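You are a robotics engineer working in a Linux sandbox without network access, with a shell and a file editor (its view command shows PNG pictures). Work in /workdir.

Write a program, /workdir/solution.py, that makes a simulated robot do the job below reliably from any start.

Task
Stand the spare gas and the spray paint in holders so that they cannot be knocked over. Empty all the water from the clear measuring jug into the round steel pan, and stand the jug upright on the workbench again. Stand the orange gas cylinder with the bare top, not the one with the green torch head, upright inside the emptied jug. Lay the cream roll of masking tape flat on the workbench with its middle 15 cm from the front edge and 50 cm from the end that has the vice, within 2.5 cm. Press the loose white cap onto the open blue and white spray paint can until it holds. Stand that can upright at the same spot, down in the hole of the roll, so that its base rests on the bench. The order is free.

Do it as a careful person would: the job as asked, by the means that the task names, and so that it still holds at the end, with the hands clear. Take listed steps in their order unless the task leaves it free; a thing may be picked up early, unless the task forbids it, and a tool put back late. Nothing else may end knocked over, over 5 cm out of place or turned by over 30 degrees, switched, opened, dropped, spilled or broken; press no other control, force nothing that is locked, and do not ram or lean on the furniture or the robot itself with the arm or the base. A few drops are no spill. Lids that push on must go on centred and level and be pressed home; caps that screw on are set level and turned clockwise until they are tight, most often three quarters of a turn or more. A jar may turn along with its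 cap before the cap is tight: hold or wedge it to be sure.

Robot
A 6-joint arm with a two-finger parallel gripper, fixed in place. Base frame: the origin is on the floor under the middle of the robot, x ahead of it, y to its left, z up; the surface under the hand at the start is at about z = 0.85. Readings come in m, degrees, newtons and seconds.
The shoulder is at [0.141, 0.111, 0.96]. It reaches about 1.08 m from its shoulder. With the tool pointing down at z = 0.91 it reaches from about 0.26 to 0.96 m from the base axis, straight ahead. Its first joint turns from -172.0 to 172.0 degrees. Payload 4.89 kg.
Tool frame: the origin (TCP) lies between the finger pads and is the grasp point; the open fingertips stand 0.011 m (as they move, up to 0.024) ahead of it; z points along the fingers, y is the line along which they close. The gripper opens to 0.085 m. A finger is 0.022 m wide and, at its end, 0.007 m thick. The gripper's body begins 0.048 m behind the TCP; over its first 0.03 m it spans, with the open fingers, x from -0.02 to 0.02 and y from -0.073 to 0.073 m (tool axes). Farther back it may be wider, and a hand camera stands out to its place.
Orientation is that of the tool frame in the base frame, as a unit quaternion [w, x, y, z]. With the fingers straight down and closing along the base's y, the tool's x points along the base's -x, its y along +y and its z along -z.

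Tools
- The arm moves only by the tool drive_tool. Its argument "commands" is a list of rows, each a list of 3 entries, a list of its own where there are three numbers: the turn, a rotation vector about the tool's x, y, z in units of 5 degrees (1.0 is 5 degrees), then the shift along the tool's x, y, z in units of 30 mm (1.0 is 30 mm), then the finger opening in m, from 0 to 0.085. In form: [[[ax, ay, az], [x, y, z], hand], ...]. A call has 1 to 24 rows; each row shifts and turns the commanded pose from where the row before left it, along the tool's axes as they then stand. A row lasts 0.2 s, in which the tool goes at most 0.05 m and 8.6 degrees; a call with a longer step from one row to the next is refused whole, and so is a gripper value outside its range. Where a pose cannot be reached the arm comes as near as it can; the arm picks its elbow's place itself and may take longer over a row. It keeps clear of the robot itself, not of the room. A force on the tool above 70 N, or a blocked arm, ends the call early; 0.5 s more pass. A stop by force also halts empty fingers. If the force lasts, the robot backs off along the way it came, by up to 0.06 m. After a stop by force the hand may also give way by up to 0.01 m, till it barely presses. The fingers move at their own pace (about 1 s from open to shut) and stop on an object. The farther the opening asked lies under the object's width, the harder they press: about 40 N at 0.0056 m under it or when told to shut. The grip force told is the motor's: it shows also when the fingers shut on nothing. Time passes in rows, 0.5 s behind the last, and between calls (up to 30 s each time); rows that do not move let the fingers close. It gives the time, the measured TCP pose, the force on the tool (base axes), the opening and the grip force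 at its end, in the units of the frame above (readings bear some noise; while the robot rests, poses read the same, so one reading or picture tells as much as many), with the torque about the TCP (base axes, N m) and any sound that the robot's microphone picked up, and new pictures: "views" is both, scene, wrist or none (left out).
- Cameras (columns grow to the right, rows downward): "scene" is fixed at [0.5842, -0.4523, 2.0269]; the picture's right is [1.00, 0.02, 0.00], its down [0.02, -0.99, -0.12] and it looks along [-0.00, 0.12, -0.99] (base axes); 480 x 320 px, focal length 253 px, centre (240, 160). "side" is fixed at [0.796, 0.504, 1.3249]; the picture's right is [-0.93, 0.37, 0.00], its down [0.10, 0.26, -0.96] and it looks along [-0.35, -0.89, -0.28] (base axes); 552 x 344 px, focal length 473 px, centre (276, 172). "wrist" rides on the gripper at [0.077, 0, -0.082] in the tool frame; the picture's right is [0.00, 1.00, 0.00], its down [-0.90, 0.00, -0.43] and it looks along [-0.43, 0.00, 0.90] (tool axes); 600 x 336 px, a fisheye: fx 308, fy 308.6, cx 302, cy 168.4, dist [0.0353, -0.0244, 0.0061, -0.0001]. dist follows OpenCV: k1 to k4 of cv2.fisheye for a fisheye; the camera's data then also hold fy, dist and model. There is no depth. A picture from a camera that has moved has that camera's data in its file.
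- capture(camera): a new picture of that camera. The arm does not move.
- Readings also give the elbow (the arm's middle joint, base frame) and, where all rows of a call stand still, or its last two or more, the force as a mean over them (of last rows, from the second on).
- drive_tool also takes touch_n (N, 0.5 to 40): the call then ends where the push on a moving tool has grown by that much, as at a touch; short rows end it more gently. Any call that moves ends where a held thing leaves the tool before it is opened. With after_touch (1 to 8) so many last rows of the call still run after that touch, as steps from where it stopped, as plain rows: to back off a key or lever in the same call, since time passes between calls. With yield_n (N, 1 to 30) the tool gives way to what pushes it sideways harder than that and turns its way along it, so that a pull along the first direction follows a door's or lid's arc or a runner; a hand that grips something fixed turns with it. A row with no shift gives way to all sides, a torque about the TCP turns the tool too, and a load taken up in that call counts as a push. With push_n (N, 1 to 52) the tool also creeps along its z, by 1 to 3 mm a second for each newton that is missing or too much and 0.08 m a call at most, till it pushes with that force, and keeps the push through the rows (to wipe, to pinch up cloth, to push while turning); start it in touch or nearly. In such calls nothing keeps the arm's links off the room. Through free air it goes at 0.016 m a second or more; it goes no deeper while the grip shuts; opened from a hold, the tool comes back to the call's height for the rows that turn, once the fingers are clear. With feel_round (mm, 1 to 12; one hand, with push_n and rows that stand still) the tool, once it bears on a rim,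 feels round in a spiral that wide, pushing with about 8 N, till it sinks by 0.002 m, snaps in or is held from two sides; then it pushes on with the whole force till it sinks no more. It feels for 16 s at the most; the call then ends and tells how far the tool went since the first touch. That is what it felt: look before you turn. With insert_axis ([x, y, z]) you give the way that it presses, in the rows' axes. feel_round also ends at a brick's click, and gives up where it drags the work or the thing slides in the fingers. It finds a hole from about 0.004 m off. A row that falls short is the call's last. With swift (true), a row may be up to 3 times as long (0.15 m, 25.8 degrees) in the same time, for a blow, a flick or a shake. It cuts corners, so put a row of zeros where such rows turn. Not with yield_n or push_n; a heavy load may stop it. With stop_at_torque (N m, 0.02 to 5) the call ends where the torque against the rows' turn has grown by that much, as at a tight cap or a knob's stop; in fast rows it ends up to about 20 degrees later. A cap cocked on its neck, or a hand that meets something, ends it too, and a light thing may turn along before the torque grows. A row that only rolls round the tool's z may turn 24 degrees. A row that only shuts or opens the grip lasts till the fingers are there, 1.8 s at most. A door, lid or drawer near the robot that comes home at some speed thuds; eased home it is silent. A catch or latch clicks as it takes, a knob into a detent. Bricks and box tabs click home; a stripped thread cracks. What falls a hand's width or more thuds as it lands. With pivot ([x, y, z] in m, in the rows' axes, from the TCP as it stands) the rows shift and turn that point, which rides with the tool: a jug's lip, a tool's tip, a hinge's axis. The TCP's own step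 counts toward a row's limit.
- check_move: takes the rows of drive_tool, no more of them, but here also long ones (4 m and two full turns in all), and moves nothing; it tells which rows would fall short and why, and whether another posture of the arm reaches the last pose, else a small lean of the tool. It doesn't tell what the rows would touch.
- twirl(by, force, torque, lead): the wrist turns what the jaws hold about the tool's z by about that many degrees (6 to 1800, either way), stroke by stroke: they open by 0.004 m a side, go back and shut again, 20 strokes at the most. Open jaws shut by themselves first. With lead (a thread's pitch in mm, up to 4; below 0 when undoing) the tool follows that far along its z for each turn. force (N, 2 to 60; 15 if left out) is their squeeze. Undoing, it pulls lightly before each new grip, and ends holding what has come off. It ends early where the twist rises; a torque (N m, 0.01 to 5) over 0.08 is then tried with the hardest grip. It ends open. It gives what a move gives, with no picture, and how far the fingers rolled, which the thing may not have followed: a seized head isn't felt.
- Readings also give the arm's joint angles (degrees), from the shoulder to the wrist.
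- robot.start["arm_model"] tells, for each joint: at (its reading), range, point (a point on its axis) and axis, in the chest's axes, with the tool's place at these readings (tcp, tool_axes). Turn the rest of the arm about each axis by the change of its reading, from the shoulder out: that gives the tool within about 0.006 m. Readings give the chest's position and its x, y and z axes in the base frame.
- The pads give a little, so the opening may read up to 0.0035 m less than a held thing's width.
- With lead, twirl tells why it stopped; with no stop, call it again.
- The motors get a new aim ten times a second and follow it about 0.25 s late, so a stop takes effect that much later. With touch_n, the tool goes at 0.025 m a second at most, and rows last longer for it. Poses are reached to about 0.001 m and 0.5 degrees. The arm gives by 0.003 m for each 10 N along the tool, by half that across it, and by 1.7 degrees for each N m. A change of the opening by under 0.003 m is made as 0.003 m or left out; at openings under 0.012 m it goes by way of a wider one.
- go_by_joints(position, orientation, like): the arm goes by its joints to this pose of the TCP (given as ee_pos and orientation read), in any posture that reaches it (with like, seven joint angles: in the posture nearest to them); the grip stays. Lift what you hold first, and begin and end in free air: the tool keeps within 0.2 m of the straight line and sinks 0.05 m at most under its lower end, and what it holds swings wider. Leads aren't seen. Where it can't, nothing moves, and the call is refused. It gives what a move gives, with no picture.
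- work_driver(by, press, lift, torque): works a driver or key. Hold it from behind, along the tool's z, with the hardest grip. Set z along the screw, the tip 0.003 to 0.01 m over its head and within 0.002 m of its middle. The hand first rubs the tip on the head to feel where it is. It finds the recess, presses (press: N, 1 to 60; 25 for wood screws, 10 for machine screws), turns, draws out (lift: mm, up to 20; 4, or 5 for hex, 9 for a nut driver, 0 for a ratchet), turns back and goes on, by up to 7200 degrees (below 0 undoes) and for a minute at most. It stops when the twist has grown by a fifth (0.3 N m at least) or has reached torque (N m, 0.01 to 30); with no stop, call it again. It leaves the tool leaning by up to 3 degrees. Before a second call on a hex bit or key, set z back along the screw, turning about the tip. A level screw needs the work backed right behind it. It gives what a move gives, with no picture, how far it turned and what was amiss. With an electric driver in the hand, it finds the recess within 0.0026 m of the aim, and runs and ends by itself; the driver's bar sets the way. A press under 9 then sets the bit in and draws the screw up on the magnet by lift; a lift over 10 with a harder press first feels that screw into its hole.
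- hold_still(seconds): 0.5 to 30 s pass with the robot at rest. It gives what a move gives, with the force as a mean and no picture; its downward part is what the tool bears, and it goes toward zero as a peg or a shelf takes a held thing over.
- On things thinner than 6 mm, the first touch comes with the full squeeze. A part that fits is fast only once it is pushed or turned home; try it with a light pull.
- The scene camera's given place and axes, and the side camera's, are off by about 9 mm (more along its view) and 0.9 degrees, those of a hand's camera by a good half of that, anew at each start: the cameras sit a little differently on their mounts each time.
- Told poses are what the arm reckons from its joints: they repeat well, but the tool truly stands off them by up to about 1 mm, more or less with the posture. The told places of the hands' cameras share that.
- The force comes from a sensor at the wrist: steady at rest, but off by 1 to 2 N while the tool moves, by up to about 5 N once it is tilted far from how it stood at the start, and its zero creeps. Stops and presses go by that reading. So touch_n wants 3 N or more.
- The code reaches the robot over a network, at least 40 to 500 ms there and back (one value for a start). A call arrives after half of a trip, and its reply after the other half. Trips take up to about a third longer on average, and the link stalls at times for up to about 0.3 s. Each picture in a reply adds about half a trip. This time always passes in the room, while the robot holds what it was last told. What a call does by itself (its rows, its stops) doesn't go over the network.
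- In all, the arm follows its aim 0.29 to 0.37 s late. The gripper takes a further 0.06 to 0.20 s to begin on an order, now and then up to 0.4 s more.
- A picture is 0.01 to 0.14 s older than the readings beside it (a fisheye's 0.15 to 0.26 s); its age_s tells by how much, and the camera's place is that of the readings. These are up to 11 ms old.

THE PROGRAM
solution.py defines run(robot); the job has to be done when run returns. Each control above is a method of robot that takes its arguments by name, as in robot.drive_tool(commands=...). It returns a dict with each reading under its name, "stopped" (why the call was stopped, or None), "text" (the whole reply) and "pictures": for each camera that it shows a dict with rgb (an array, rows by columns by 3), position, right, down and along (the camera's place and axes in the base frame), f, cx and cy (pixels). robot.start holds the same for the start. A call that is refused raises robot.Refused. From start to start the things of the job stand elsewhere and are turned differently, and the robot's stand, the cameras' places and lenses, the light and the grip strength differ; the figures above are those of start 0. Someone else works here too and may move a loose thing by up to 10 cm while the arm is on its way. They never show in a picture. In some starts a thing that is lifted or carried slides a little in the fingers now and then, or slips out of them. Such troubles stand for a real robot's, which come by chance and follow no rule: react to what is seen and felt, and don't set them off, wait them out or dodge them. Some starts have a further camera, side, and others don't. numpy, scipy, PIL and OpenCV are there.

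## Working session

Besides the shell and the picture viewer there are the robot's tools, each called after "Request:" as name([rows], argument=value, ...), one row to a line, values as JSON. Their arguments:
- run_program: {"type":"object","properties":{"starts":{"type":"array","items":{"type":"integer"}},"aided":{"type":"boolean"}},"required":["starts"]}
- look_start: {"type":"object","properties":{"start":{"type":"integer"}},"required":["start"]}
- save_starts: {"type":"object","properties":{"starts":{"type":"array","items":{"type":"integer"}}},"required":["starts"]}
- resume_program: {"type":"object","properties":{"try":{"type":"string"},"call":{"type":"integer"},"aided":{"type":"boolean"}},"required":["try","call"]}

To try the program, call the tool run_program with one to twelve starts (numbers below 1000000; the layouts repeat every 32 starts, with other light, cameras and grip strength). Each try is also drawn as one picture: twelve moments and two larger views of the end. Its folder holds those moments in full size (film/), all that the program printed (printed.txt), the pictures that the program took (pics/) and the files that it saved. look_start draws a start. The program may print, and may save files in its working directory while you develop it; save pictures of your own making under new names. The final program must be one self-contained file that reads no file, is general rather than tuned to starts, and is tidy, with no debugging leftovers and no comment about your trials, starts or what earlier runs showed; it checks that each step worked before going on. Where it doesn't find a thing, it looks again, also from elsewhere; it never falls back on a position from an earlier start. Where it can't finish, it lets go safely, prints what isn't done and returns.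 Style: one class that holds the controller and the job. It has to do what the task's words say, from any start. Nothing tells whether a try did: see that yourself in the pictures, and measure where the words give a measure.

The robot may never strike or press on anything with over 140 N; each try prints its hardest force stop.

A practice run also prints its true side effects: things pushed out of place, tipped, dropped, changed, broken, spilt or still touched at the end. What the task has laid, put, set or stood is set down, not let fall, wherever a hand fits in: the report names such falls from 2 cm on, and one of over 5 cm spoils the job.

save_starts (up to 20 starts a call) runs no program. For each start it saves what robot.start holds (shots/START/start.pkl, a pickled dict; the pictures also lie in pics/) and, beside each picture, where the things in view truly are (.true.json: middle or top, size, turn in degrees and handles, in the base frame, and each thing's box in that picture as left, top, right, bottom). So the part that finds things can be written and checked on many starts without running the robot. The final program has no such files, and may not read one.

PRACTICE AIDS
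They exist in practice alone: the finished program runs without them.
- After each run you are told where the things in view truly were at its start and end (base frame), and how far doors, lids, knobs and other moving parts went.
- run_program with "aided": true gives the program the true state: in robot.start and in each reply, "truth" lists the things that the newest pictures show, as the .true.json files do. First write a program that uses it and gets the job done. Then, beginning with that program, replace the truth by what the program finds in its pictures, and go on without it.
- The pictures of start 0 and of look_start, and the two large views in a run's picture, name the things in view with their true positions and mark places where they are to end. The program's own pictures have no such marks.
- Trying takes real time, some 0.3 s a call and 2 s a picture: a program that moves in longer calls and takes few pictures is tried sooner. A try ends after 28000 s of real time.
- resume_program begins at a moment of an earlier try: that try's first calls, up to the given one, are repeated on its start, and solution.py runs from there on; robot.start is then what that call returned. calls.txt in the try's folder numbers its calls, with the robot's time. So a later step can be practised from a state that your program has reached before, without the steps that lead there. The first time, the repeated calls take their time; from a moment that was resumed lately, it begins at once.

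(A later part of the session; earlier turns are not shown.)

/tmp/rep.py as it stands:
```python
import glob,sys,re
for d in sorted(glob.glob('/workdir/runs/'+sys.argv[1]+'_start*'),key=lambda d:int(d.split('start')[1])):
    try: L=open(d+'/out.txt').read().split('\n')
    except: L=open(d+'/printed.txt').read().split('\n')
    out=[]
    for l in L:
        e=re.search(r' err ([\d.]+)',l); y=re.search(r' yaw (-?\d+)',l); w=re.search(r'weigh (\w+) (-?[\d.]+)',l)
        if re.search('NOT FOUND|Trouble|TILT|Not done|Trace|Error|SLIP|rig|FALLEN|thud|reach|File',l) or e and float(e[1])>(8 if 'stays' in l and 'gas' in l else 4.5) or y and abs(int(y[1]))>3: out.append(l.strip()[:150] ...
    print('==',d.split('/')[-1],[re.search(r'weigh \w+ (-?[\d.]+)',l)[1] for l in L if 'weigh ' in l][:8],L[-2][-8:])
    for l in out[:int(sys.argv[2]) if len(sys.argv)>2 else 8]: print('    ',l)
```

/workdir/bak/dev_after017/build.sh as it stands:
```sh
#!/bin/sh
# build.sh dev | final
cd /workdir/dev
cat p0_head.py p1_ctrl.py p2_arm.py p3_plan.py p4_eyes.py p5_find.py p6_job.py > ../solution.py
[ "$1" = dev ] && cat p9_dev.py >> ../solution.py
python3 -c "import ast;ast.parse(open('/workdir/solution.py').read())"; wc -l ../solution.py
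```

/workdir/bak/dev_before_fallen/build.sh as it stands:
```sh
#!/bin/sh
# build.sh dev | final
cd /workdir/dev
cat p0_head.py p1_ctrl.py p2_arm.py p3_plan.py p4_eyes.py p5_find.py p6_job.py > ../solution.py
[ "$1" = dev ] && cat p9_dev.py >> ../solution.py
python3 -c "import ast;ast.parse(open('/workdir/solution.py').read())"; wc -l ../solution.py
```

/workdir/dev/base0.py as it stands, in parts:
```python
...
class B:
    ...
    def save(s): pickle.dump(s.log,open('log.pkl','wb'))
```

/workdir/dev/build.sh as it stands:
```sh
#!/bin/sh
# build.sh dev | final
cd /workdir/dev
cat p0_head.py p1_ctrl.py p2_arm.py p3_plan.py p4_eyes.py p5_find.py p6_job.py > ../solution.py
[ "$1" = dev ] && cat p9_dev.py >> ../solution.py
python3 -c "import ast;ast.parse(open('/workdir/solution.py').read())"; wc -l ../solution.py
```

Request:
run_program(starts=[212,213,214,215,216,217,218,219,220,221,222,223])

```text
start 212: the program ran to its end; ended at 424 s after 171 calls; force stops 0; side effects: none; picture: runs/021_start212/film.png
truly, at the start (base frame, m): measuring jug middle [0.674, -0.205, 0.922], turned 8.0 degrees; quench pan middle [0.614, -0.699, 0.9], turned -94.0 degrees; workbench top top [0.778, -0.353, 0.85], turned -135.0 degrees; gas cylinder middle [0.433, -0.194, 0.988], turned 144.0 degrees; masking tape middle [0.269, -0.84, 0.862], turned 158.0 degrees; spray can middle [0.405, -0.345, 0.939], turned -136.0 degrees
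truly, at the end (base frame, m): measuring jug middle [0.7, -0.165, 0.922], turned 40.0 degrees; quench pan middle [0.614, -0.699, 0.9], turned -94.0 degrees; workbench top top [0.778, -0.353, 0.85], turned -135.0 degrees; gas cylinder middle [0.69, -0.178, 0.992], turned 114.0 degrees; masking tape middle [0.32, -0.46, 0.862], turned -128.0 degrees; spray can middle [0.318, -0.461, 0.939], turned -151.0 degrees; brazed steel bracket middle [0.795, -0.413, 0.94], turned -135.0 degrees; welding magnet middle [0.816, -0.409, 0.925], turned -135.0 degrees
truly, parts that move: vice jaw slides from 0 (shut) to 80 (open) mm: 0 at the start, 0 to 0 on the way, 0 at the end; vice screw bar turns from 0 (shut) to 200 (open) degrees: 0 at the start, 0 to 0 on the way, 0 at the end
The job is done.

start 213: the program ran to its end; ended at 482 s after 197 calls; force stops 0; side effects: none; picture: runs/021_start213/film.png
truly, at the start (base frame, m): measuring jug middle [0.62, -0.349, 0.922], turned -51.0 degrees; quench pan middle [0.684, -0.722, 0.9], turned -34.0 degrees; workbench top top [0.849, -0.353, 0.85], turned -135.0 degrees; gas cylinder middle [0.827, -0.085, 0.988], turned 17.0 degrees; masking tape middle [0.439, -0.587, 0.862], turned -45.0 degrees; spray can middle [0.392, -0.311, 0.939], turned -120.0 degrees
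truly, at the end (base frame, m): measuring jug middle [0.619, -0.264, 0.922], turned -160.0 degrees; quench pan middle [0.684, -0.722, 0.9], turned -34.0 degrees; workbench top top [0.849, -0.353, 0.85], turned -135.0 degrees; gas cylinder middle [0.634, -0.26, 0.992], turned 18.0 degrees; masking tape middle [0.391, -0.46, 0.862], turned -5.0 degrees; spray can middle [0.393, -0.459, 0.939], turned -118.0 degrees; lid middle [0.393, -0.459, 1.023], turned -117.0 degrees; brazed steel bracket middle [0.866, -0.412, 0.94], turned -135.0 degrees; welding magnet middle [0.886, -0.408, 0.925], turned -135.0 degrees
truly, parts that move: vice jaw slides from 0 (shut) to 80 (open) mm: 0 at the start, 0 to 0 on the way, 0 at the end; vice screw bar turns from 0 (shut) to 200 (open) degrees: 0 at the start, 0 to 0 on the way, 0 at the end
Trouble: the gas slipped out of the fingers
Trouble: the tape slipped out of the fingers
The job is done.

start 214: the program ran to its end; ended at 423 s after 156 calls; force stops 0; side effects: none; picture: runs/021_start214/film.png
truly, at the start (base frame, m): measuring jug middle [0.635, -0.26, 0.922], turned 55.0 degrees; quench pan middle [0.745, -0.674, 0.9], turned -100.0 degrees; workbench top top [0.849, -0.283, 0.85], turned -135.0 degrees; gas cylinder middle [0.676, -0.039, 0.988], turned -123.0 degrees; masking tape middle [0.43, -0.789, 0.862], turned 115.0 degrees; spray can middle [0.549, -0.431, 0.939], turned -106.0 degrees; lid middle [0.248, -0.417, 0.876], turned -135.0 degrees; vice jaw middle [0.063, -0.516, 0.92], slid to 0.0 (shut 0.0, open 0.08); vice screw bar middle [0.011, -0.463, 0.896], turned to 0.0 degrees (shut 0.0, open 200.0)
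truly, at the end (base frame, m): measuring jug middle [0.636, -0.26, 0.922], turned 77.0 degrees; quench pan middle [0.745, -0.674, 0.9], turned -100.0 degrees; workbench top top [0.849, -0.283, 0.85], turned -135.0 degrees; gas cylinder middle [0.633, -0.277, 0.992], turned -138.0 degrees; masking tape middle [0.388, -0.388, 0.862], turned 100.0 degrees; spray can middle [0.387, -0.388, 0.939], turned -106.0 degrees; lid middle [0.387, -0.388, 1.023], turned -119.0 degrees; brazed steel bracket middle [0.866, -0.342, 0.94], turned -135.0 degrees; welding magnet middle [0.886, -0.338, 0.925], turned -135.0 degrees
truly, parts that move: vice jaw slides from 0 (shut) to 80 (open) mm: 0 at the start, 0 to 0 on the way, 0 at the end; vice screw bar turns from 0 (shut) to 200 (open) degrees: 0 at the start, 0 to 0 on the way, 0 at the end
The job is done.

start 215: the program ran to its end; ended at 463 s after 177 calls; force stops 0; side effects: none; picture: runs/021_start215/film.png
truly, at the start (base frame, m): measuring jug middle [0.579, -0.344, 0.922], turned 156.0 degrees; quench pan middle [0.715, -0.805, 0.9], turned 31.0 degrees; workbench top top [0.849, -0.424, 0.85], turned -135.0 degrees; gas cylinder middle [0.793, -0.16, 0.988], turned 129.0 degrees; masking tape middle [0.412, -0.771, 0.862], turned -137.0 degrees; spray can middle [0.464, -0.437, 0.939], turned 174.0 degrees; vice jaw middle [0.063, -0.657, 0.92], slid to 0.0 (shut 0.0, open 0.08); vice screw bar middle [0.011, -0.604, 0.896], turned to 0.0 degrees (shut 0.0, open 200.0); lid middle [0.248, -0.559, 0.876], turned -135.0 degrees
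truly, at the end (base frame, m): measuring jug middle [0.618, -0.34, 0.922], turned 61.0 degrees; quench pan middle [0.715, -0.805, 0.9], turned 31.0 degrees; workbench top top [0.849, -0.424, 0.85], turned -135.0 degrees; gas cylinder middle [0.612, -0.358, 0.992], turned 114.0 degrees; masking tape middle [0.389, -0.53, 0.862], turned -78.0 degrees; spray can middle [0.391, -0.531, 0.939], turned 145.0 degrees; lid middle [0.391, -0.531, 1.023], turned -120.0 degrees; brazed steel bracket middle [0.866, -0.483, 0.94], turned -135.0 degrees
truly, parts that move: vice jaw slides from 0 (shut) to 80 (open) mm: 0 at the start, 0 to 0 on the way, 0 at the end; vice screw bar turns from 0 (shut) to 200 (open) degrees: 0 at the start, 0 to 0 on the way, 0 at the end
The job is done.

start 216: the program ran to its end; ended at 370 s after 152 calls; force stops 0; side effects: none; picture: runs/021_start216/film.png
truly, at the start (base frame, m): measuring jug middle [0.552, -0.196, 0.922], turned 57.0 degrees; quench pan middle [0.61, -0.643, 0.9], turned 162.0 degrees; workbench top top [0.813, -0.318, 0.85], turned -135.0 degrees; gas cylinder middle [0.738, -0.136, 0.988], turned -67.0 degrees; masking tape middle [0.318, -0.701, 0.862], turned -41.0 degrees; spray can middle [0.517, -0.422, 0.939], turned -86.0 degrees
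truly, at the end (base frame, m): measuring jug middle [0.563, -0.217, 0.922], turned 41.0 degrees; quench pan middle [0.61, -0.643, 0.9], turned 162.0 degrees; workbench top top [0.813, -0.318, 0.85], turned -135.0 degrees; gas cylinder middle [0.551, -0.231, 0.992], turned -83.0 degrees; masking tape middle [0.353, -0.423, 0.862], turned -27.0 degrees; spray can middle [0.353, -0.423, 0.939], turned -86.0 degrees; lid middle [0.353, -0.423, 1.023], turned -120.0 degrees
truly, parts that move: vice jaw slides from 0 (shut) to 80 (open) mm: 0 at the start, 0 to 0 on the way, 0 at the end; vice screw bar turns from 0 (shut) to 200 (open) degrees: 0 at the start, 0 to 0 on the way, 0 at the end
The job is done.

start 217: the program ran to its end; ended at 544 s after 187 calls; force stops 0; side effects: none; picture: runs/021_start217/film.png
truly, at the start (base frame, m): measuring jug middle [0.665, -0.298, 0.922], turned -56.0 degrees; quench pan middle [0.581, -0.598, 0.9], turned 59.0 degrees; gas cylinder middle [0.761, -0.184, 0.988], turned -145.0 degrees; masking tape middle [0.361, -0.86, 0.862], turned -117.0 degrees; spray can middle [0.496, -0.223, 0.939], turned 149.0 degrees
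truly, at the end (base frame, m): measuring jug middle [0.669, -0.317, 0.922], turned -100.0 degrees; quench pan middle [0.581, -0.598, 0.9], turned 59.0 degrees; workbench top top [0.849, -0.353, 0.85], turned -135.0 degrees; gas cylinder middle [0.674, -0.301, 0.992], turned -69.0 degrees; masking tape middle [0.389, -0.459, 0.862], turned -87.0 degrees; spray can middle [0.391, -0.458, 0.939], turned 131.0 degrees; lid middle [0.391, -0.458, 1.023], turned -120.0 degrees; brazed steel bracket middle [0.866, -0.412, 0.94], turned -135.0 degrees; welding magnet middle [0.886, -0.408, 0.925], turned -135.0 degrees
truly, parts that move: vice jaw slides from 0 (shut) to 80 (open) mm: 0 at the start, 0 to 0 on the way, 0 at the end; vice screw bar turns from 0 (shut) to 200 (open) degrees: 0 at the start, 0 to 0 on the way, 0 at the end
Trouble: the can slipped out of the fingers
The job is done.

start 218: the program ran to its end; ended at 446 s after 176 calls; force stops 0; side effects: none; picture: runs/021_start218/film.png
truly, at the start (base frame, m): measuring jug middle [0.588, -0.181, 0.922], turned 41.0 degrees; quench pan middle [0.627, -0.699, 0.9], turned 44.0 degrees; workbench top top [0.849, -0.354, 0.85], turned -135.0 degrees; gas cylinder middle [0.839, -0.195, 0.988], turned -28.0 degrees; masking tape middle [0.436, -0.475, 0.862], turned 139.0 degrees; spray can middle [0.443, -0.317, 0.939], turned 124.0 degrees; vice jaw middle [0.063, -0.587, 0.92], slid to 0.0 (shut 0.0, open 0.08); lid middle [0.247, -0.488, 0.876], turned -135.0 degrees; vice screw bar middle [0.01, -0.534, 0.896], turned to 0.0 degrees (shut 0.0, open 200.0)
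truly, at the end (base frame, m): measuring jug middle [0.619, -0.184, 0.922], turned 61.0 degrees; quench pan middle [0.627, -0.699, 0.9], turned 44.0 degrees; workbench top top [0.849, -0.354, 0.85], turned -135.0 degrees; gas cylinder middle [0.612, -0.198, 0.992], turned -28.0 degrees; masking tape middle [0.393, -0.458, 0.862], turned 60.0 degrees; spray can middle [0.394, -0.456, 0.939], turned 129.0 degrees; lid middle [0.394, -0.456, 1.023], turned -119.0 degrees
truly, parts that move: vice jaw slides from 0 (shut) to 80 (open) mm: 0 at the start, 0 to 0 on the way, 0 at the end; vice screw bar turns from 0 (shut) to 200 (open) degrees: 0 at the start, 0 to 0 on the way, 0 at the end
Trouble: the can slipped out of the fingers
The job is done.

start 219: the program ran to its end; ended at 449 s after 171 calls; force stops 0; side effects: none; picture: runs/021_start219/film.png
truly, at the start (base frame, m): measuring jug middle [0.518, -0.238, 0.922], turned -37.0 degrees; quench pan middle [0.643, -0.626, 0.9], turned 149.0 degrees; gas cylinder middle [0.798, -0.232, 0.988], turned -69.0 degrees; masking tape middle [0.292, -0.61, 0.862], turned -145.0 degrees; spray can middle [0.498, -0.4, 0.939], turned -134.0 degrees
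truly, at the end (base frame, m): measuring jug middle [0.561, -0.251, 0.922], turned 41.0 degrees; quench pan middle [0.643, -0.626, 0.9], turned 149.0 degrees; workbench top top [0.849, -0.353, 0.85], turned -135.0 degrees; gas cylinder middle [0.552, -0.262, 0.992], turned -69.0 degrees; masking tape middle [0.392, -0.459, 0.862], turned -57.0 degrees; spray can middle [0.391, -0.459, 0.939], turned -134.0 degrees; lid middle [0.391, -0.459, 1.023], turned -119.0 degrees
truly, parts that move: vice jaw slides from 0 (shut) to 80 (open) mm: 0 at the start, 0 to 0 on the way, 0 at the end; vice screw bar turns from 0 (shut) to 200 (open) degrees: 0 at the start, 0 to 0 on the way, 0 at the end
The job is done.

start 220: the program ran to its end; ended at 464 s after 185 calls; force stops 0; side effects: none; picture: runs/021_start220/film.png
truly, at the start (base frame, m): measuring jug middle [0.599, -0.22, 0.922], turned 137.0 degrees; quench pan middle [0.572, -0.836, 0.9], turned -16.0 degrees; workbench top top [0.849, -0.424, 0.85], turned -135.0 degrees; gas cylinder middle [0.755, -0.101, 0.988], turned 38.0 degrees; masking tape middle [0.471, -0.556, 0.862], turned -58.0 degrees; spray can middle [0.482, -0.382, 0.939], turned 123.0 degrees
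truly, at the end (base frame, m): measuring jug middle [0.638, -0.238, 0.922], turned -139.0 degrees; quench pan middle [0.572, -0.836, 0.9], turned -16.0 degrees; workbench top top [0.849, -0.424, 0.85], turned -135.0 degrees; gas cylinder middle [0.654, -0.231, 0.992], turned 38.0 degrees; masking tape middle [0.391, -0.531, 0.862], turned -88.0 degrees; spray can middle [0.391, -0.531, 0.939], turned 123.0 degrees
truly, parts that move: vice jaw slides from 0 (shut) to 80 (open) mm: 0 at the start, 0 to 0 on the way, 0 at the end; vice screw bar turns from 0 (shut) to 200 (open) degrees: 0 at the start, 0 to 0 on the way, 0 at the end
The job is done.

start 221: the program ran to its end; ended at 387 s after 156 calls; force stops 0; side effects: none; picture: runs/021_start221/film.png
truly, at the start (base frame, m): measuring jug middle [0.644, -0.312, 0.922], turned 61.0 degrees; quench pan middle [0.648, -0.745, 0.9], turned 62.0 degrees; workbench top top [0.884, -0.389, 0.85], turned -135.0 degrees; gas cylinder middle [0.858, -0.12, 0.988], turned 27.0 degrees; masking tape middle [0.364, -0.838, 0.862], turned 51.0 degrees; spray can middle [0.46, -0.346, 0.939], turned -135.0 degrees; lid middle [0.283, -0.523, 0.876], turned -135.0 degrees; vice jaw middle [0.099, -0.622, 0.92], slid to 0.0 (shut 0.0, open 0.08); vice screw bar middle [0.046, -0.569, 0.896], turned to 0.0 degrees (shut 0.0, open 200.0)
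truly, at the end (base frame, m): measuring jug middle [0.653, -0.306, 0.922], turned 59.0 degrees; quench pan middle [0.648, -0.745, 0.9], turned 62.0 degrees; workbench top top [0.884, -0.389, 0.85], turned -135.0 degrees; gas cylinder middle [0.647, -0.321, 0.992], turned 27.0 degrees; masking tape middle [0.425, -0.497, 0.862], turned 140.0 degrees; spray can middle [0.426, -0.496, 0.939], turned -135.0 degrees; lid middle [0.426, -0.496, 1.023], turned -120.0 degrees; brazed steel bracket middle [0.902, -0.448, 0.94], turned -135.0 degrees
truly, parts that move: vice jaw slides from 0 (shut) to 80 (open) mm: 0 at the start, 0 to 0 on the way, 0 at the end; vice screw bar turns from 0 (shut) to 200 (open) degrees: 0 at the start, 0 to 0 on the way, 0 at the end
The job is done.

start 222: the program ran to its end; ended at 837 s after 289 calls; force stops 0; side effects: none; picture: runs/021_start222/film.png
truly, at the start (base frame, m): measuring jug middle [0.601, -0.223, 0.922], turned -100.0 degrees; quench pan middle [0.559, -0.75, 0.9], turned 109.0 degrees; workbench top top [0.813, -0.318, 0.85], turned -135.0 degrees; gas cylinder middle [0.704, 0.037, 0.988], turned -87.0 degrees; masking tape middle [0.495, -0.411, 0.862], turned -20.0 degrees; spray can middle [0.394, -0.217, 0.939], turned -122.0 degrees; lid middle [0.212, -0.453, 0.876], turned -135.0 degrees
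truly, at the end (base frame, m): measuring jug middle [0.579, -0.149, 0.922], turned 63.0 degrees; quench pan middle [0.559, -0.75, 0.9], turned 109.0 degrees; workbench top top [0.813, -0.318, 0.85], turned -135.0 degrees; gas cylinder middle [0.572, -0.168, 0.992], turned -102.0 degrees; masking tape middle [0.36, -0.423, 0.862], turned -18.0 degrees; spray can middle [0.36, -0.422, 0.939], turned -122.0 degrees; lid middle [0.36, -0.422, 1.023], turned 19.0 degrees
truly, parts that move: vice jaw slides from 0 (shut) to 80 (open) mm: 0 at the start, 0 to 0 on the way, 0 at the end; vice screw bar turns from 0 (shut) to 200 (open) degrees: 0 at the start, 0 to 0 on the way, 0 at the end
Trouble: the tape slipped out of the fingers
Trouble: the cap slipped out of the fingers
The job is done.

start 223: the program ran to its end; ended at 460 s after 173 calls; force stops 0; side effects: none; picture: runs/021_start223/film.png
truly, at the start (base frame, m): measuring jug middle [0.764, -0.13, 0.922], turned 39.0 degrees; quench pan middle [0.655, -0.673, 0.9], turned -138.0 degrees; workbench top top [0.849, -0.283, 0.85], turned -135.0 degrees; gas cylinder middle [0.484, -0.129, 0.988], turned -112.0 degrees; masking tape middle [0.337, -0.74, 0.862], turned -38.0 degrees; spray can middle [0.561, -0.424, 0.939], turned -128.0 degrees
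truly, at the end (base frame, m): measuring jug middle [0.744, -0.031, 0.922], turned 56.0 degrees; quench pan middle [0.655, -0.673, 0.9], turned -138.0 degrees; workbench top top [0.849, -0.283, 0.85], turned -135.0 degrees; gas cylinder middle [0.736, -0.042, 0.992], turned -128.0 degrees; masking tape middle [0.39, -0.389, 0.862], turned -23.0 degrees; spray can middle [0.388, -0.388, 0.939], turned -128.0 degrees
truly, parts that move: vice jaw slides from 0 (shut) to 80 (open) mm: 0 at the start, 0 to 0 on the way, 0 at the end; vice screw bar turns from 0 (shut) to 200 (open) degrees: 0 at the start, 0 to 0 on the way, 0 at the end
The job is done.
```

```bash
cd /workdir; cp solution.py bak/final_021.py; cp -r dev bak/dev_021; ls runs/021_start212 runs/021_start212/pics | head -60 | tr '\n' ' '; cat > /tmp/ends.py <<'E'
import sys,glob
from PIL import Image
ims=[]
for s in sys.argv[2:]:
    d=glob.glob(f'/workdir/runs/{sys.argv[1]}_start{s}')[0]
    im=Image.open(sorted(glob.glob(d+'/film/*'))[-1]).convert('RGB'); ims.append(im.resize((480,300)))
n=min(3,len(ims)); W=Image.new('RGB',(480*n,300*((len(ims)+n-1)//n)))
for i,im in enumerate(ims): W.paste(im,(480*(i%n),300*(i//n)))
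W.save('/workdir/v/m0.png')
E
python3 /tmp/ends.py 021 212 220 223
```

```text
runs/021_start212: calls.txt film film.png pics printed.txt solution.py  runs/021_start212/pics: 000_scene.json 000_scene.png 000_side.json 000_side.png 000_wrist.json 000_wrist.png 001_scene.json 001_scene.png 002_wrist.json 002_wrist.png 004_wrist.json 004_wrist.png 007_wrist.json 007_wrist.png 009_wrist.json 009_wrist.png 012_wrist.json 012_wrist.png 014_wrist.json 014_wrist.png 017_wrist.json 017_wrist.png 020_wrist.json 020_wrist.png 022_wrist.json 022_wrist.png 025_wrist.json 025_wrist.png 027_wrist.json 027_wrist.png 030_wrist.json 030_wrist.png 031_scene.json 031_scene.png 050_wrist.json 050_wrist.png 052_wrist.json 052_wrist.png 072_scene.json 072_scene.png 100_wrist.json 100_wrist.png 102_wrist.json 102_wrist.png 105_wrist.json 105_wrist.png 107_wrist.json 107_wrist.png 109_wrist.json 109_wrist.png 127_wrist.json 
```

View /workdir/v/m0.png

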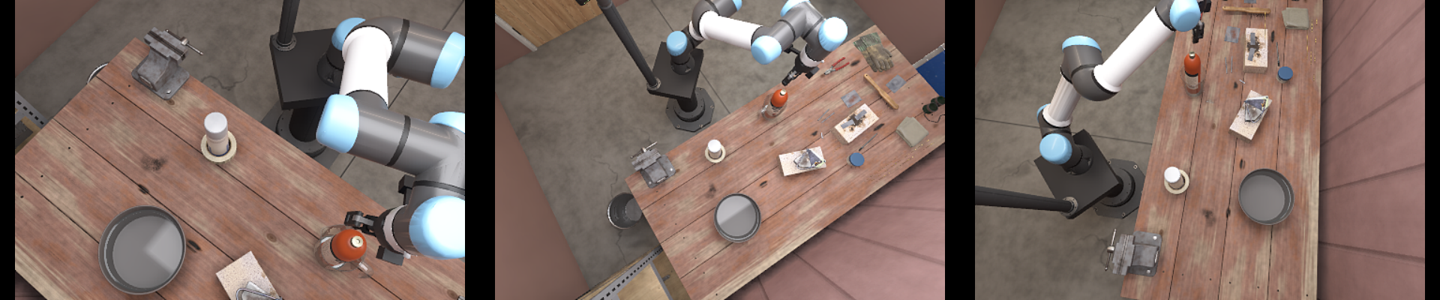

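View /workdir/runs/021_start222/film.png

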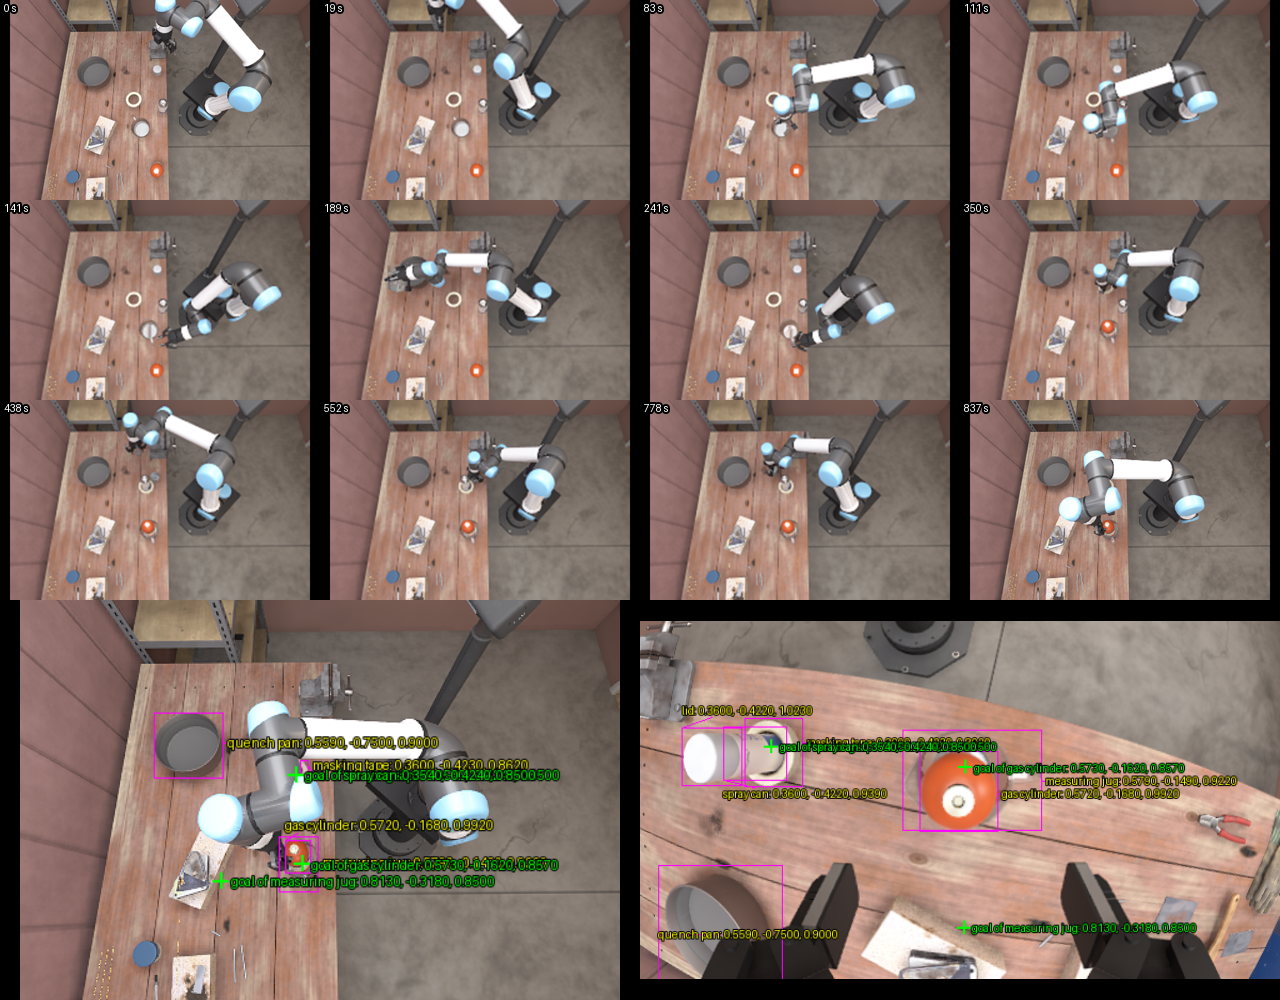

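```bash
cd /workdir; dev/build.sh dev
```

```text
1481 ../solution.py
```

Request:
run_program(starts=[224,225,226,227,228,229,230,231,237,241,273,305], aided=true)

```text
start 224: the program ran to its end; ended at 437 s after 156 calls; force stops 0; side effects: none; picture: runs/022_start224/film.png
truly, at the start (base frame, m): measuring jug middle [0.594, -0.206, 0.922], turned -104.0 degrees; quench pan middle [0.593, -0.641, 0.9], turned -25.0 degrees; gas cylinder middle [0.763, -0.076, 0.988], turned 127.0 degrees; masking tape middle [0.273, -0.554, 0.862], turned 50.0 degrees; spray can middle [0.45, -0.496, 0.939], turned -27.0 degrees
truly, at the end (base frame, m): measuring jug middle [0.613, -0.218, 0.922], turned -100.0 degrees; quench pan middle [0.593, -0.641, 0.9], turned -25.0 degrees; workbench top top [0.813, -0.318, 0.85], turned -135.0 degrees; gas cylinder middle [0.618, -0.206, 0.992], turned 127.0 degrees; masking tape middle [0.353, -0.424, 0.862], turned 95.0 degrees; spray can middle [0.352, -0.423, 0.939], turned -26.0 degrees; lid middle [0.352, -0.423, 1.023], turned -120.0 degrees; brazed steel bracket middle [0.831, -0.377, 0.94], turned -135.0 degrees; welding magnet middle [0.851, -0.373, 0.925], turned -135.0 degrees
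truly, parts that move: vice jaw slides from 0 (shut) to 80 (open) mm: 0 at the start, 0 to 0 on the way, 0 at the end; vice screw bar turns from 0 (shut) to 200 (open) degrees: 0 at the start, 0 to 0 on the way, 0 at the end

start 225: the program ran to its end; ended at 452 s after 174 calls; force stops 0; side effects: none; picture: runs/022_start225/film.png
truly, at the start (base frame, m): measuring jug middle [0.508, -0.186, 0.922], turned -115.0 degrees; quench pan middle [0.523, -0.736, 0.9], turned -38.0 degrees; workbench top top [0.813, -0.318, 0.85], turned -135.0 degrees; gas cylinder middle [0.685, -0.215, 0.988], turned -39.0 degrees; masking tape middle [0.356, -0.535, 0.862], turned 48.0 degrees; spray can middle [0.452, -0.377, 0.939], turned -134.0 degrees
truly, at the end (base frame, m): measuring jug middle [0.524, -0.217, 0.922], turned 39.0 degrees; quench pan middle [0.523, -0.736, 0.9], turned -38.0 degrees; workbench top top [0.813, -0.318, 0.85], turned -135.0 degrees; gas cylinder middle [0.515, -0.229, 0.992], turned -39.0 degrees; masking tape middle [0.353, -0.423, 0.862], turned 17.0 degrees; spray can middle [0.354, -0.423, 0.939], turned -134.0 degrees; lid middle [0.354, -0.423, 1.023], turned -120.0 degrees
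truly, parts that move: vice jaw slides from 0 (shut) to 80 (open) mm: 0 at the start, 0 to 0 on the way, 0 at the end; vice screw bar turns from 0 (shut) to 200 (open) degrees: 0 at the start, 0 to 0 on the way, 0 at the end

start 226: the program ran to its end; ended at 565 s after 191 calls; force stops 0; side effects: none; picture: runs/022_start226/film.png
truly, at the start (base frame, m): measuring jug middle [0.736, -0.347, 0.922], turned -132.0 degrees; quench pan middle [0.668, -0.797, 0.9], turned 1.0 degrees; workbench top top [0.849, -0.424, 0.85], turned -135.0 degrees; gas cylinder middle [0.657, -0.179, 0.988], turned 148.0 degrees; masking tape middle [0.34, -0.869, 0.862], turned -44.0 degrees; spray can middle [0.414, -0.363, 0.939], turned -1.0 degrees
truly, at the end (base frame, m): measuring jug middle [0.577, -0.386, 0.922], turned 63.0 degrees; quench pan middle [0.668, -0.797, 0.9], turned 1.0 degrees; workbench top top [0.849, -0.424, 0.85], turned -135.0 degrees; gas cylinder middle [0.569, -0.402, 0.992], turned 130.0 degrees; masking tape middle [0.387, -0.533, 0.862], turned 76.0 degrees; spray can middle [0.387, -0.532, 0.939], turned -17.0 degrees; lid middle [0.387, -0.532, 1.023], turned -120.0 degrees
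truly, parts that move: vice jaw slides from 0 (shut) to 80 (open) mm: 0 at the start, 0 to 0 on the way, 0 at the end; vice screw bar turns from 0 (shut) to 200 (open) degrees: 0 at the start, 0 to 0 on the way, 0 at the end

start 227: the program ran to its end; ended at 449 s after 173 calls; force stops 0; side effects: none; picture: runs/022_start227/film.png
truly, at the start (base frame, m): measuring jug middle [0.624, -0.265, 0.922], turned -56.0 degrees; quench pan middle [0.69, -0.802, 0.9], turned -166.0 degrees; workbench top top [0.884, -0.389, 0.85], turned -135.0 degrees; gas cylinder middle [0.803, -0.1, 0.988], turned -73.0 degrees; masking tape middle [0.291, -0.67, 0.862], turned -37.0 degrees; spray can middle [0.474, -0.321, 0.939], turned -32.0 degrees
truly, at the end (base frame, m): measuring jug middle [0.633, -0.242, 0.922], turned 61.0 degrees; quench pan middle [0.69, -0.802, 0.9], turned -166.0 degrees; workbench top top [0.884, -0.389, 0.85], turned -135.0 degrees; gas cylinder middle [0.626, -0.257, 0.992], turned -73.0 degrees; masking tape middle [0.425, -0.495, 0.862], turned -23.0 degrees; spray can middle [0.425, -0.494, 0.939], turned -62.0 degrees; lid middle [0.425, -0.494, 1.023], turned -120.0 degrees
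truly, parts that move: vice jaw slides from 0 (shut) to 80 (open) mm: 0 at the start, 0 to 0 on the way, 0 at the end; vice screw bar turns from 0 (shut) to 200 (open) degrees: 0 at the start, 0 to 0 on the way, 0 at the end

start 228: the program ran to its end; ended at 405 s after 164 calls; force stops 0; side effects: none; picture: runs/022_start228/film.png
truly, at the start (base frame, m): measuring jug middle [0.602, -0.244, 0.922], turned -164.0 degrees; quench pan middle [0.652, -0.684, 0.9], turned -73.0 degrees; workbench top top [0.849, -0.353, 0.85], turned -135.0 degrees; gas cylinder middle [0.79, -0.061, 0.988], turned 54.0 degrees; masking tape middle [0.305, -0.694, 0.862], turned -64.0 degrees; spray can middle [0.448, -0.325, 0.939], turned -120.0 degrees
truly, at the end (base frame, m): measuring jug middle [0.638, -0.207, 0.922], turned -141.0 degrees; quench pan middle [0.652, -0.684, 0.9], turned -73.0 degrees; workbench top top [0.849, -0.353, 0.85], turned -135.0 degrees; gas cylinder middle [0.655, -0.198, 0.992], turned 53.0 degrees; masking tape middle [0.39, -0.462, 0.862], turned -108.0 degrees; spray can middle [0.39, -0.46, 0.939], turned -119.0 degrees; lid middle [0.39, -0.46, 1.023], turned -117.0 degrees
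truly, parts that move: vice jaw slides from 0 (shut) to 80 (open) mm: 0 at the start, 0 to 0 on the way, 0 at the end; vice screw bar turns from 0 (shut) to 200 (open) degrees: 0 at the start, 0 to 0 on the way, 0 at the end

start 229: the program ran to its end; ended at 428 s after 169 calls; force stops 0; side effects: none; picture: runs/022_start229/film.png
truly, at the start (base frame, m): measuring jug middle [0.555, -0.219, 0.922], turned 9.0 degrees; quench pan middle [0.594, -0.636, 0.9], turned -141.0 degrees; workbench top top [0.813, -0.389, 0.85], turned -135.0 degrees; gas cylinder middle [0.767, -0.25, 0.988], turned -104.0 degrees; masking tape middle [0.427, -0.835, 0.862], turned 116.0 degrees; spray can middle [0.507, -0.466, 0.939], turned -66.0 degrees
truly, at the end (base frame, m): measuring jug middle [0.567, -0.247, 0.922], turned 40.0 degrees; quench pan middle [0.594, -0.636, 0.9], turned -141.0 degrees; workbench top top [0.813, -0.389, 0.85], turned -135.0 degrees; gas cylinder middle [0.555, -0.259, 0.992], turned -89.0 degrees; masking tape middle [0.354, -0.495, 0.862], turned 130.0 degrees; spray can middle [0.354, -0.495, 0.939], turned -81.0 degrees; lid middle [0.354, -0.495, 1.023], turned -119.0 degrees
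truly, parts that move: vice jaw slides from 0 (shut) to 80 (open) mm: 0 at the start, 0 to 0 on the way, 0 at the end; vice screw bar turns from 0 (shut) to 200 (open) degrees: 0 at the start, 0 to 0 on the way, 0 at the end

start 230: the program ran to its end; ended at 511 s after 191 calls; force stops 0; side effects: none; picture: runs/022_start230/film.png
truly, at the start (base frame, m): measuring jug middle [0.58, -0.247, 0.922], turned 159.0 degrees; quench pan middle [0.651, -0.671, 0.9], turned 134.0 degrees; gas cylinder middle [0.746, -0.03, 0.988], turned 96.0 degrees; masking tape middle [0.268, -0.736, 0.862], turned 49.0 degrees; spray can middle [0.529, -0.512, 0.939], turned 2.0 degrees
truly, at the end (base frame, m): measuring jug middle [0.573, -0.263, 0.922], turned -160.0 degrees; quench pan middle [0.651, -0.671, 0.9], turned 134.0 degrees; workbench top top [0.849, -0.354, 0.85], turned -135.0 degrees; gas cylinder middle [0.59, -0.261, 0.992], turned 84.0 degrees; masking tape middle [0.389, -0.458, 0.862], turned 65.0 degrees; spray can middle [0.389, -0.458, 0.939], turned 3.0 degrees; lid middle [0.389, -0.458, 1.023], turned -128.0 degrees
truly, parts that move: vice jaw slides from 0 (shut) to 80 (open) mm: 0 at the start, 0 to 0 on the way, 0 at the end; vice screw bar turns from 0 (shut) to 200 (open) degrees: 0 at the start, 0 to 0 on the way, 0 at the end

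start 231: the program ran to its end; ended at 469 s after 177 calls; force stops 0; side effects: none; picture: runs/022_start231/film.png
truly, at the start (base frame, m): measuring jug middle [0.486, -0.162, 0.922], turned -152.0 degrees; quench pan middle [0.596, -0.602, 0.9], turned -61.0 degrees; workbench top top [0.813, -0.318, 0.85], turned -135.0 degrees; gas cylinder middle [0.791, -0.092, 0.988], turned 25.0 degrees; masking tape middle [0.343, -0.698, 0.862], turned -68.0 degrees; spray can middle [0.582, -0.285, 0.939], turned 133.0 degrees; lid middle [0.212, -0.453, 0.876], turned -135.0 degrees; vice jaw middle [0.028, -0.551, 0.92], slid to 0.0 (shut 0.0, open 0.08)
truly, at the end (base frame, m): measuring jug middle [0.624, -0.109, 0.922], turned -141.0 degrees; quench pan middle [0.596, -0.602, 0.9], turned -61.0 degrees; workbench top top [0.813, -0.318, 0.85], turned -135.0 degrees; gas cylinder middle [0.636, -0.1, 0.992], turned -35.0 degrees; masking tape middle [0.354, -0.423, 0.862], turned -58.0 degrees; spray can middle [0.352, -0.421, 0.939], turned 116.0 degrees
truly, parts that move: vice jaw slides from 0 (shut) to 80 (open) mm: 0 at the start, 0 to 0 on the way, 0 at the end; vice screw bar turns from 0 (shut) to 200 (open) degrees: 0 at the start, 0 to 0 on the way, 0 at the end

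start 237: the program ran to its end; ended at 468 s after 174 calls; force stops 0; side effects: none; picture: runs/022_start237/film.png
truly, at the start (base frame, m): measuring jug middle [0.577, -0.235, 0.922], turned 180.0 degrees; quench pan middle [0.738, -0.72, 0.9], turned 154.0 degrees; workbench top top [0.884, -0.389, 0.85], turned -135.0 degrees; gas cylinder middle [0.734, -0.11, 0.988], turned 96.0 degrees; masking tape middle [0.434, -0.835, 0.862], turned 50.0 degrees; spray can middle [0.469, -0.364, 0.939], turned 103.0 degrees; lid middle [0.283, -0.523, 0.876], turned -135.0 degrees
truly, at the end (base frame, m): measuring jug middle [0.612, -0.265, 0.922], turned 59.0 degrees; quench pan middle [0.738, -0.72, 0.9], turned 154.0 degrees; workbench top top [0.884, -0.389, 0.85], turned -135.0 degrees; gas cylinder middle [0.606, -0.281, 0.992], turned 96.0 degrees; masking tape middle [0.426, -0.495, 0.862], turned 155.0 degrees; spray can middle [0.425, -0.496, 0.939], turned 73.0 degrees; lid middle [0.425, -0.496, 1.023], turned -119.0 degrees
truly, parts that move: vice jaw slides from 0 (shut) to 80 (open) mm: 0 at the start, 0 to 0 on the way, 0 at the end; vice screw bar turns from 0 (shut) to 200 (open) degrees: 0 at the start, 0 to 0 on the way, 0 at the end

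start 241: the program ran to its end; ended at 425 s after 173 calls; force stops 0; side effects: none; picture: runs/022_start241/film.png
truly, at the start (base frame, m): measuring jug middle [0.546, 0.238, 0.922], turned -82.0 degrees; quench pan middle [0.897, 0.019, 0.9], turned -78.0 degrees; workbench top top [0.7, 0.4, 0.85], turned -90.0 degrees; gas cylinder middle [0.466, 0.435, 0.988], turned -93.0 degrees; masking tape middle [0.617, -0.225, 0.862], turned -82.0 degrees; spray can middle [0.358, 0.344, 0.939], turned 140.0 degrees; vice jaw middle [0.31, -0.32, 0.92], slid to 0.0 (shut 0.0, open 0.08); lid middle [0.37, -0.12, 0.876], turned -90.0 degrees; vice screw bar middle [0.235, -0.32, 0.896], turned to 0.0 degrees (shut 0.0, open 200.0)
truly, at the end (base frame, m): measuring jug middle [0.544, 0.267, 0.922], turned -37.0 degrees; quench pan middle [0.897, 0.019, 0.9], turned -78.0 degrees; workbench top top [0.7, 0.4, 0.85], turned -90.0 degrees; gas cylinder middle [0.534, 0.276, 0.992], turned -77.0 degrees; masking tape middle [0.451, 0.002, 0.862], turned -65.0 degrees; spray can middle [0.451, 0.003, 0.939], turned 111.0 degrees; lid middle [0.451, 0.004, 1.023], turned -73.0 degrees; brazed steel bracket middle [0.754, 0.371, 0.94], turned -90.0 degrees; welding magnet middle [0.766, 0.388, 0.925], turned -90.0 degrees; fire brick middle [0.748, 0.362, 0.882], turned -111.0 degrees
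truly, parts that move: vice jaw slides from 0 (shut) to 80 (open) mm: 0 at the start, 0 to 0 on the way, 0 at the end; vice screw bar turns from 0 (shut) to 200 (open) degrees: 0 at the start, 0 to 0 on the way, 0 at the end

start 273: the program ran to its end; ended at 414 s after 155 calls; force stops 0; side effects: none; picture: runs/022_start273/film.png
truly, at the start (base frame, m): measuring jug middle [0.546, 0.237, 0.922], turned -82.0 degrees; quench pan middle [0.897, 0.019, 0.9], turned -78.0 degrees; workbench top top [0.7, 0.4, 0.85], turned -90.0 degrees; gas cylinder middle [0.466, 0.435, 0.988], turned -93.0 degrees; masking tape middle [0.617, -0.225, 0.862], turned -83.0 degrees; spray can middle [0.358, 0.344, 0.939], turned 140.0 degrees; lid middle [0.37, -0.12, 0.876], turned -90.0 degrees
truly, at the end (base frame, m): measuring jug middle [0.546, 0.27, 0.922], turned -40.0 degrees; quench pan middle [0.897, 0.019, 0.9], turned -78.0 degrees; workbench top top [0.7, 0.4, 0.85], turned -90.0 degrees; gas cylinder middle [0.537, 0.282, 0.992], turned -78.0 degrees; masking tape middle [0.451, 0.002, 0.862], turned -68.0 degrees; spray can middle [0.45, 0.003, 0.939], turned 111.0 degrees; lid middle [0.45, 0.003, 1.023], turned -74.0 degrees; brazed steel bracket middle [0.754, 0.37, 0.94], turned -90.0 degrees; welding magnet middle [0.766, 0.388, 0.925], turned -90.0 degrees; fire brick middle [0.748, 0.362, 0.882], turned -111.0 degrees
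truly, parts that move: vice jaw slides from 0 (shut) to 80 (open) mm: 0 at the start, 0 to 0 on the way, 0 at the end; vice screw bar turns from 0 (shut) to 200 (open) degrees: 0 at the start, 0 to 0 on the way, 0 at the end

start 305: the program ran to its end; ended at 641 s after 232 calls; force stops 0; side effects: none; picture: runs/022_start305/film.png
truly, at the start (base frame, m): measuring jug middle [0.546, 0.238, 0.922], turned -82.0 degrees; quench pan middle [0.897, 0.019, 0.9], turned -78.0 degrees; workbench top top [0.7, 0.4, 0.85], turned -90.0 degrees; gas cylinder middle [0.466, 0.435, 0.988], turned -93.0 degrees; masking tape middle [0.617, -0.225, 0.862], turned -82.0 degrees; spray can middle [0.358, 0.344, 0.939], turned 140.0 degrees
truly, at the end (base frame, m): measuring jug middle [0.577, 0.242, 0.922], turned -42.0 degrees; quench pan middle [0.897, 0.019, 0.9], turned -78.0 degrees; workbench top top [0.7, 0.4, 0.85], turned -90.0 degrees; gas cylinder middle [0.568, 0.251, 0.992], turned -139.0 degrees; masking tape middle [0.449, 0.004, 0.862], turned -68.0 degrees; spray can middle [0.449, 0.006, 0.939], turned 110.0 degrees; lid middle [0.449, 0.006, 1.023], turned 168.0 degrees; brazed steel bracket middle [0.754, 0.371, 0.94], turned -90.0 degrees; welding magnet middle [0.766, 0.388, 0.925], turned -90.0 degrees; fire brick middle [0.748, 0.362, 0.882], turned -111.0 degrees
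truly, parts that move: vice jaw slides from 0 (shut) to 80 (open) mm: 0 at the start, 0 to 0 on the way, 0 at the end; vice screw bar turns from 0 (shut) to 200 (open) degrees: 0 at the start, 0 to 0 on the way, 0 at the end
```

```bash
cd /workdir; python3 /tmp/rep.py 022 8
```

```text
== 022_start224 ['6.7', '5.7', '1.3', '4.4'] 3 cpu 68
== 022_start225 ['7.1', '6.7', '1.6', '4.2'] 2 cpu 71
== 022_start226 ['7.8', '7.5', '1.1', '3.9'] 5 cpu 92
     [7] 23.6 look_round/survey jug NOT FOUND
== 022_start227 ['7.1', '6.5', '0.7', '5.0'] 5 cpu 78
== 022_start228 ['6.5', '7.0', '2.3', '4.5'] 5 cpu 55
== 022_start229 ['6.3', '6.6', '1.6', '4.2'] 8 cpu 59
== 022_start230 ['6.9', '7.5', '3.3', '5.0'] 4 cpu 67
     SLIP cap 428.4 [ 0.31  -0.601  1.054] ['follow', 'travel', 'carry', 'press_cap', 'attempt', 'run']
     428.4 ['heard: thud'] [-0.1, -0.7, -0.2]
     Trouble: the cap slipped out of the fingers
== 022_start231 ['6.7', '6.4', '1.2', '4.6'] 7 cpu 58
== 022_start237 ['6.3', '4.9', '0.2', '4.3'] 4 cpu 54
== 022_start241 ['7.0', '7.0', '1.8', '4.7'] 2 cpu 58
     SLIP tape 269.6 [ 0.466 -0.011  0.89 ] ['follow', 'travel', 'carry', 'shift', 'lay_tape', 'attempt']
     Trouble: the tape slipped out of the fingers
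== 022_start273 ['6.4', '6.0', '0.6', '5.5'] 2 cpu 67
== 022_start305 ['6.9', '6.7', '1.2', '4.8'] 0 cpu 99
     SLIP cap 385.3 [ 0.496 -0.152  1.053] ['follow', 'travel', 'carry', 'press_cap', 'attempt', 'run']
     385.3 ['heard: thud'] [-0.1, -0.6, -0.3]
     Trouble: the cap slipped out of the fingers
     [33] 393.8 locate cap NOT FOUND
     [39] 427.2 look_round/locate cap [0.6014, -0.254, 0.901] e0.89 c0.54 FALLEN180 err 1.4 TILT 180
     [41] 443.7 locate cap [0.6003, -0.2543, 0.901] e1.67 c0.72 FALLEN180 err 0.4 TILT 180
     [43] 491.1 locate cap [0.5879, -0.3335, 0.883] e1.90 c0.88 FALLEN90 err 0.1 TILT 90
```

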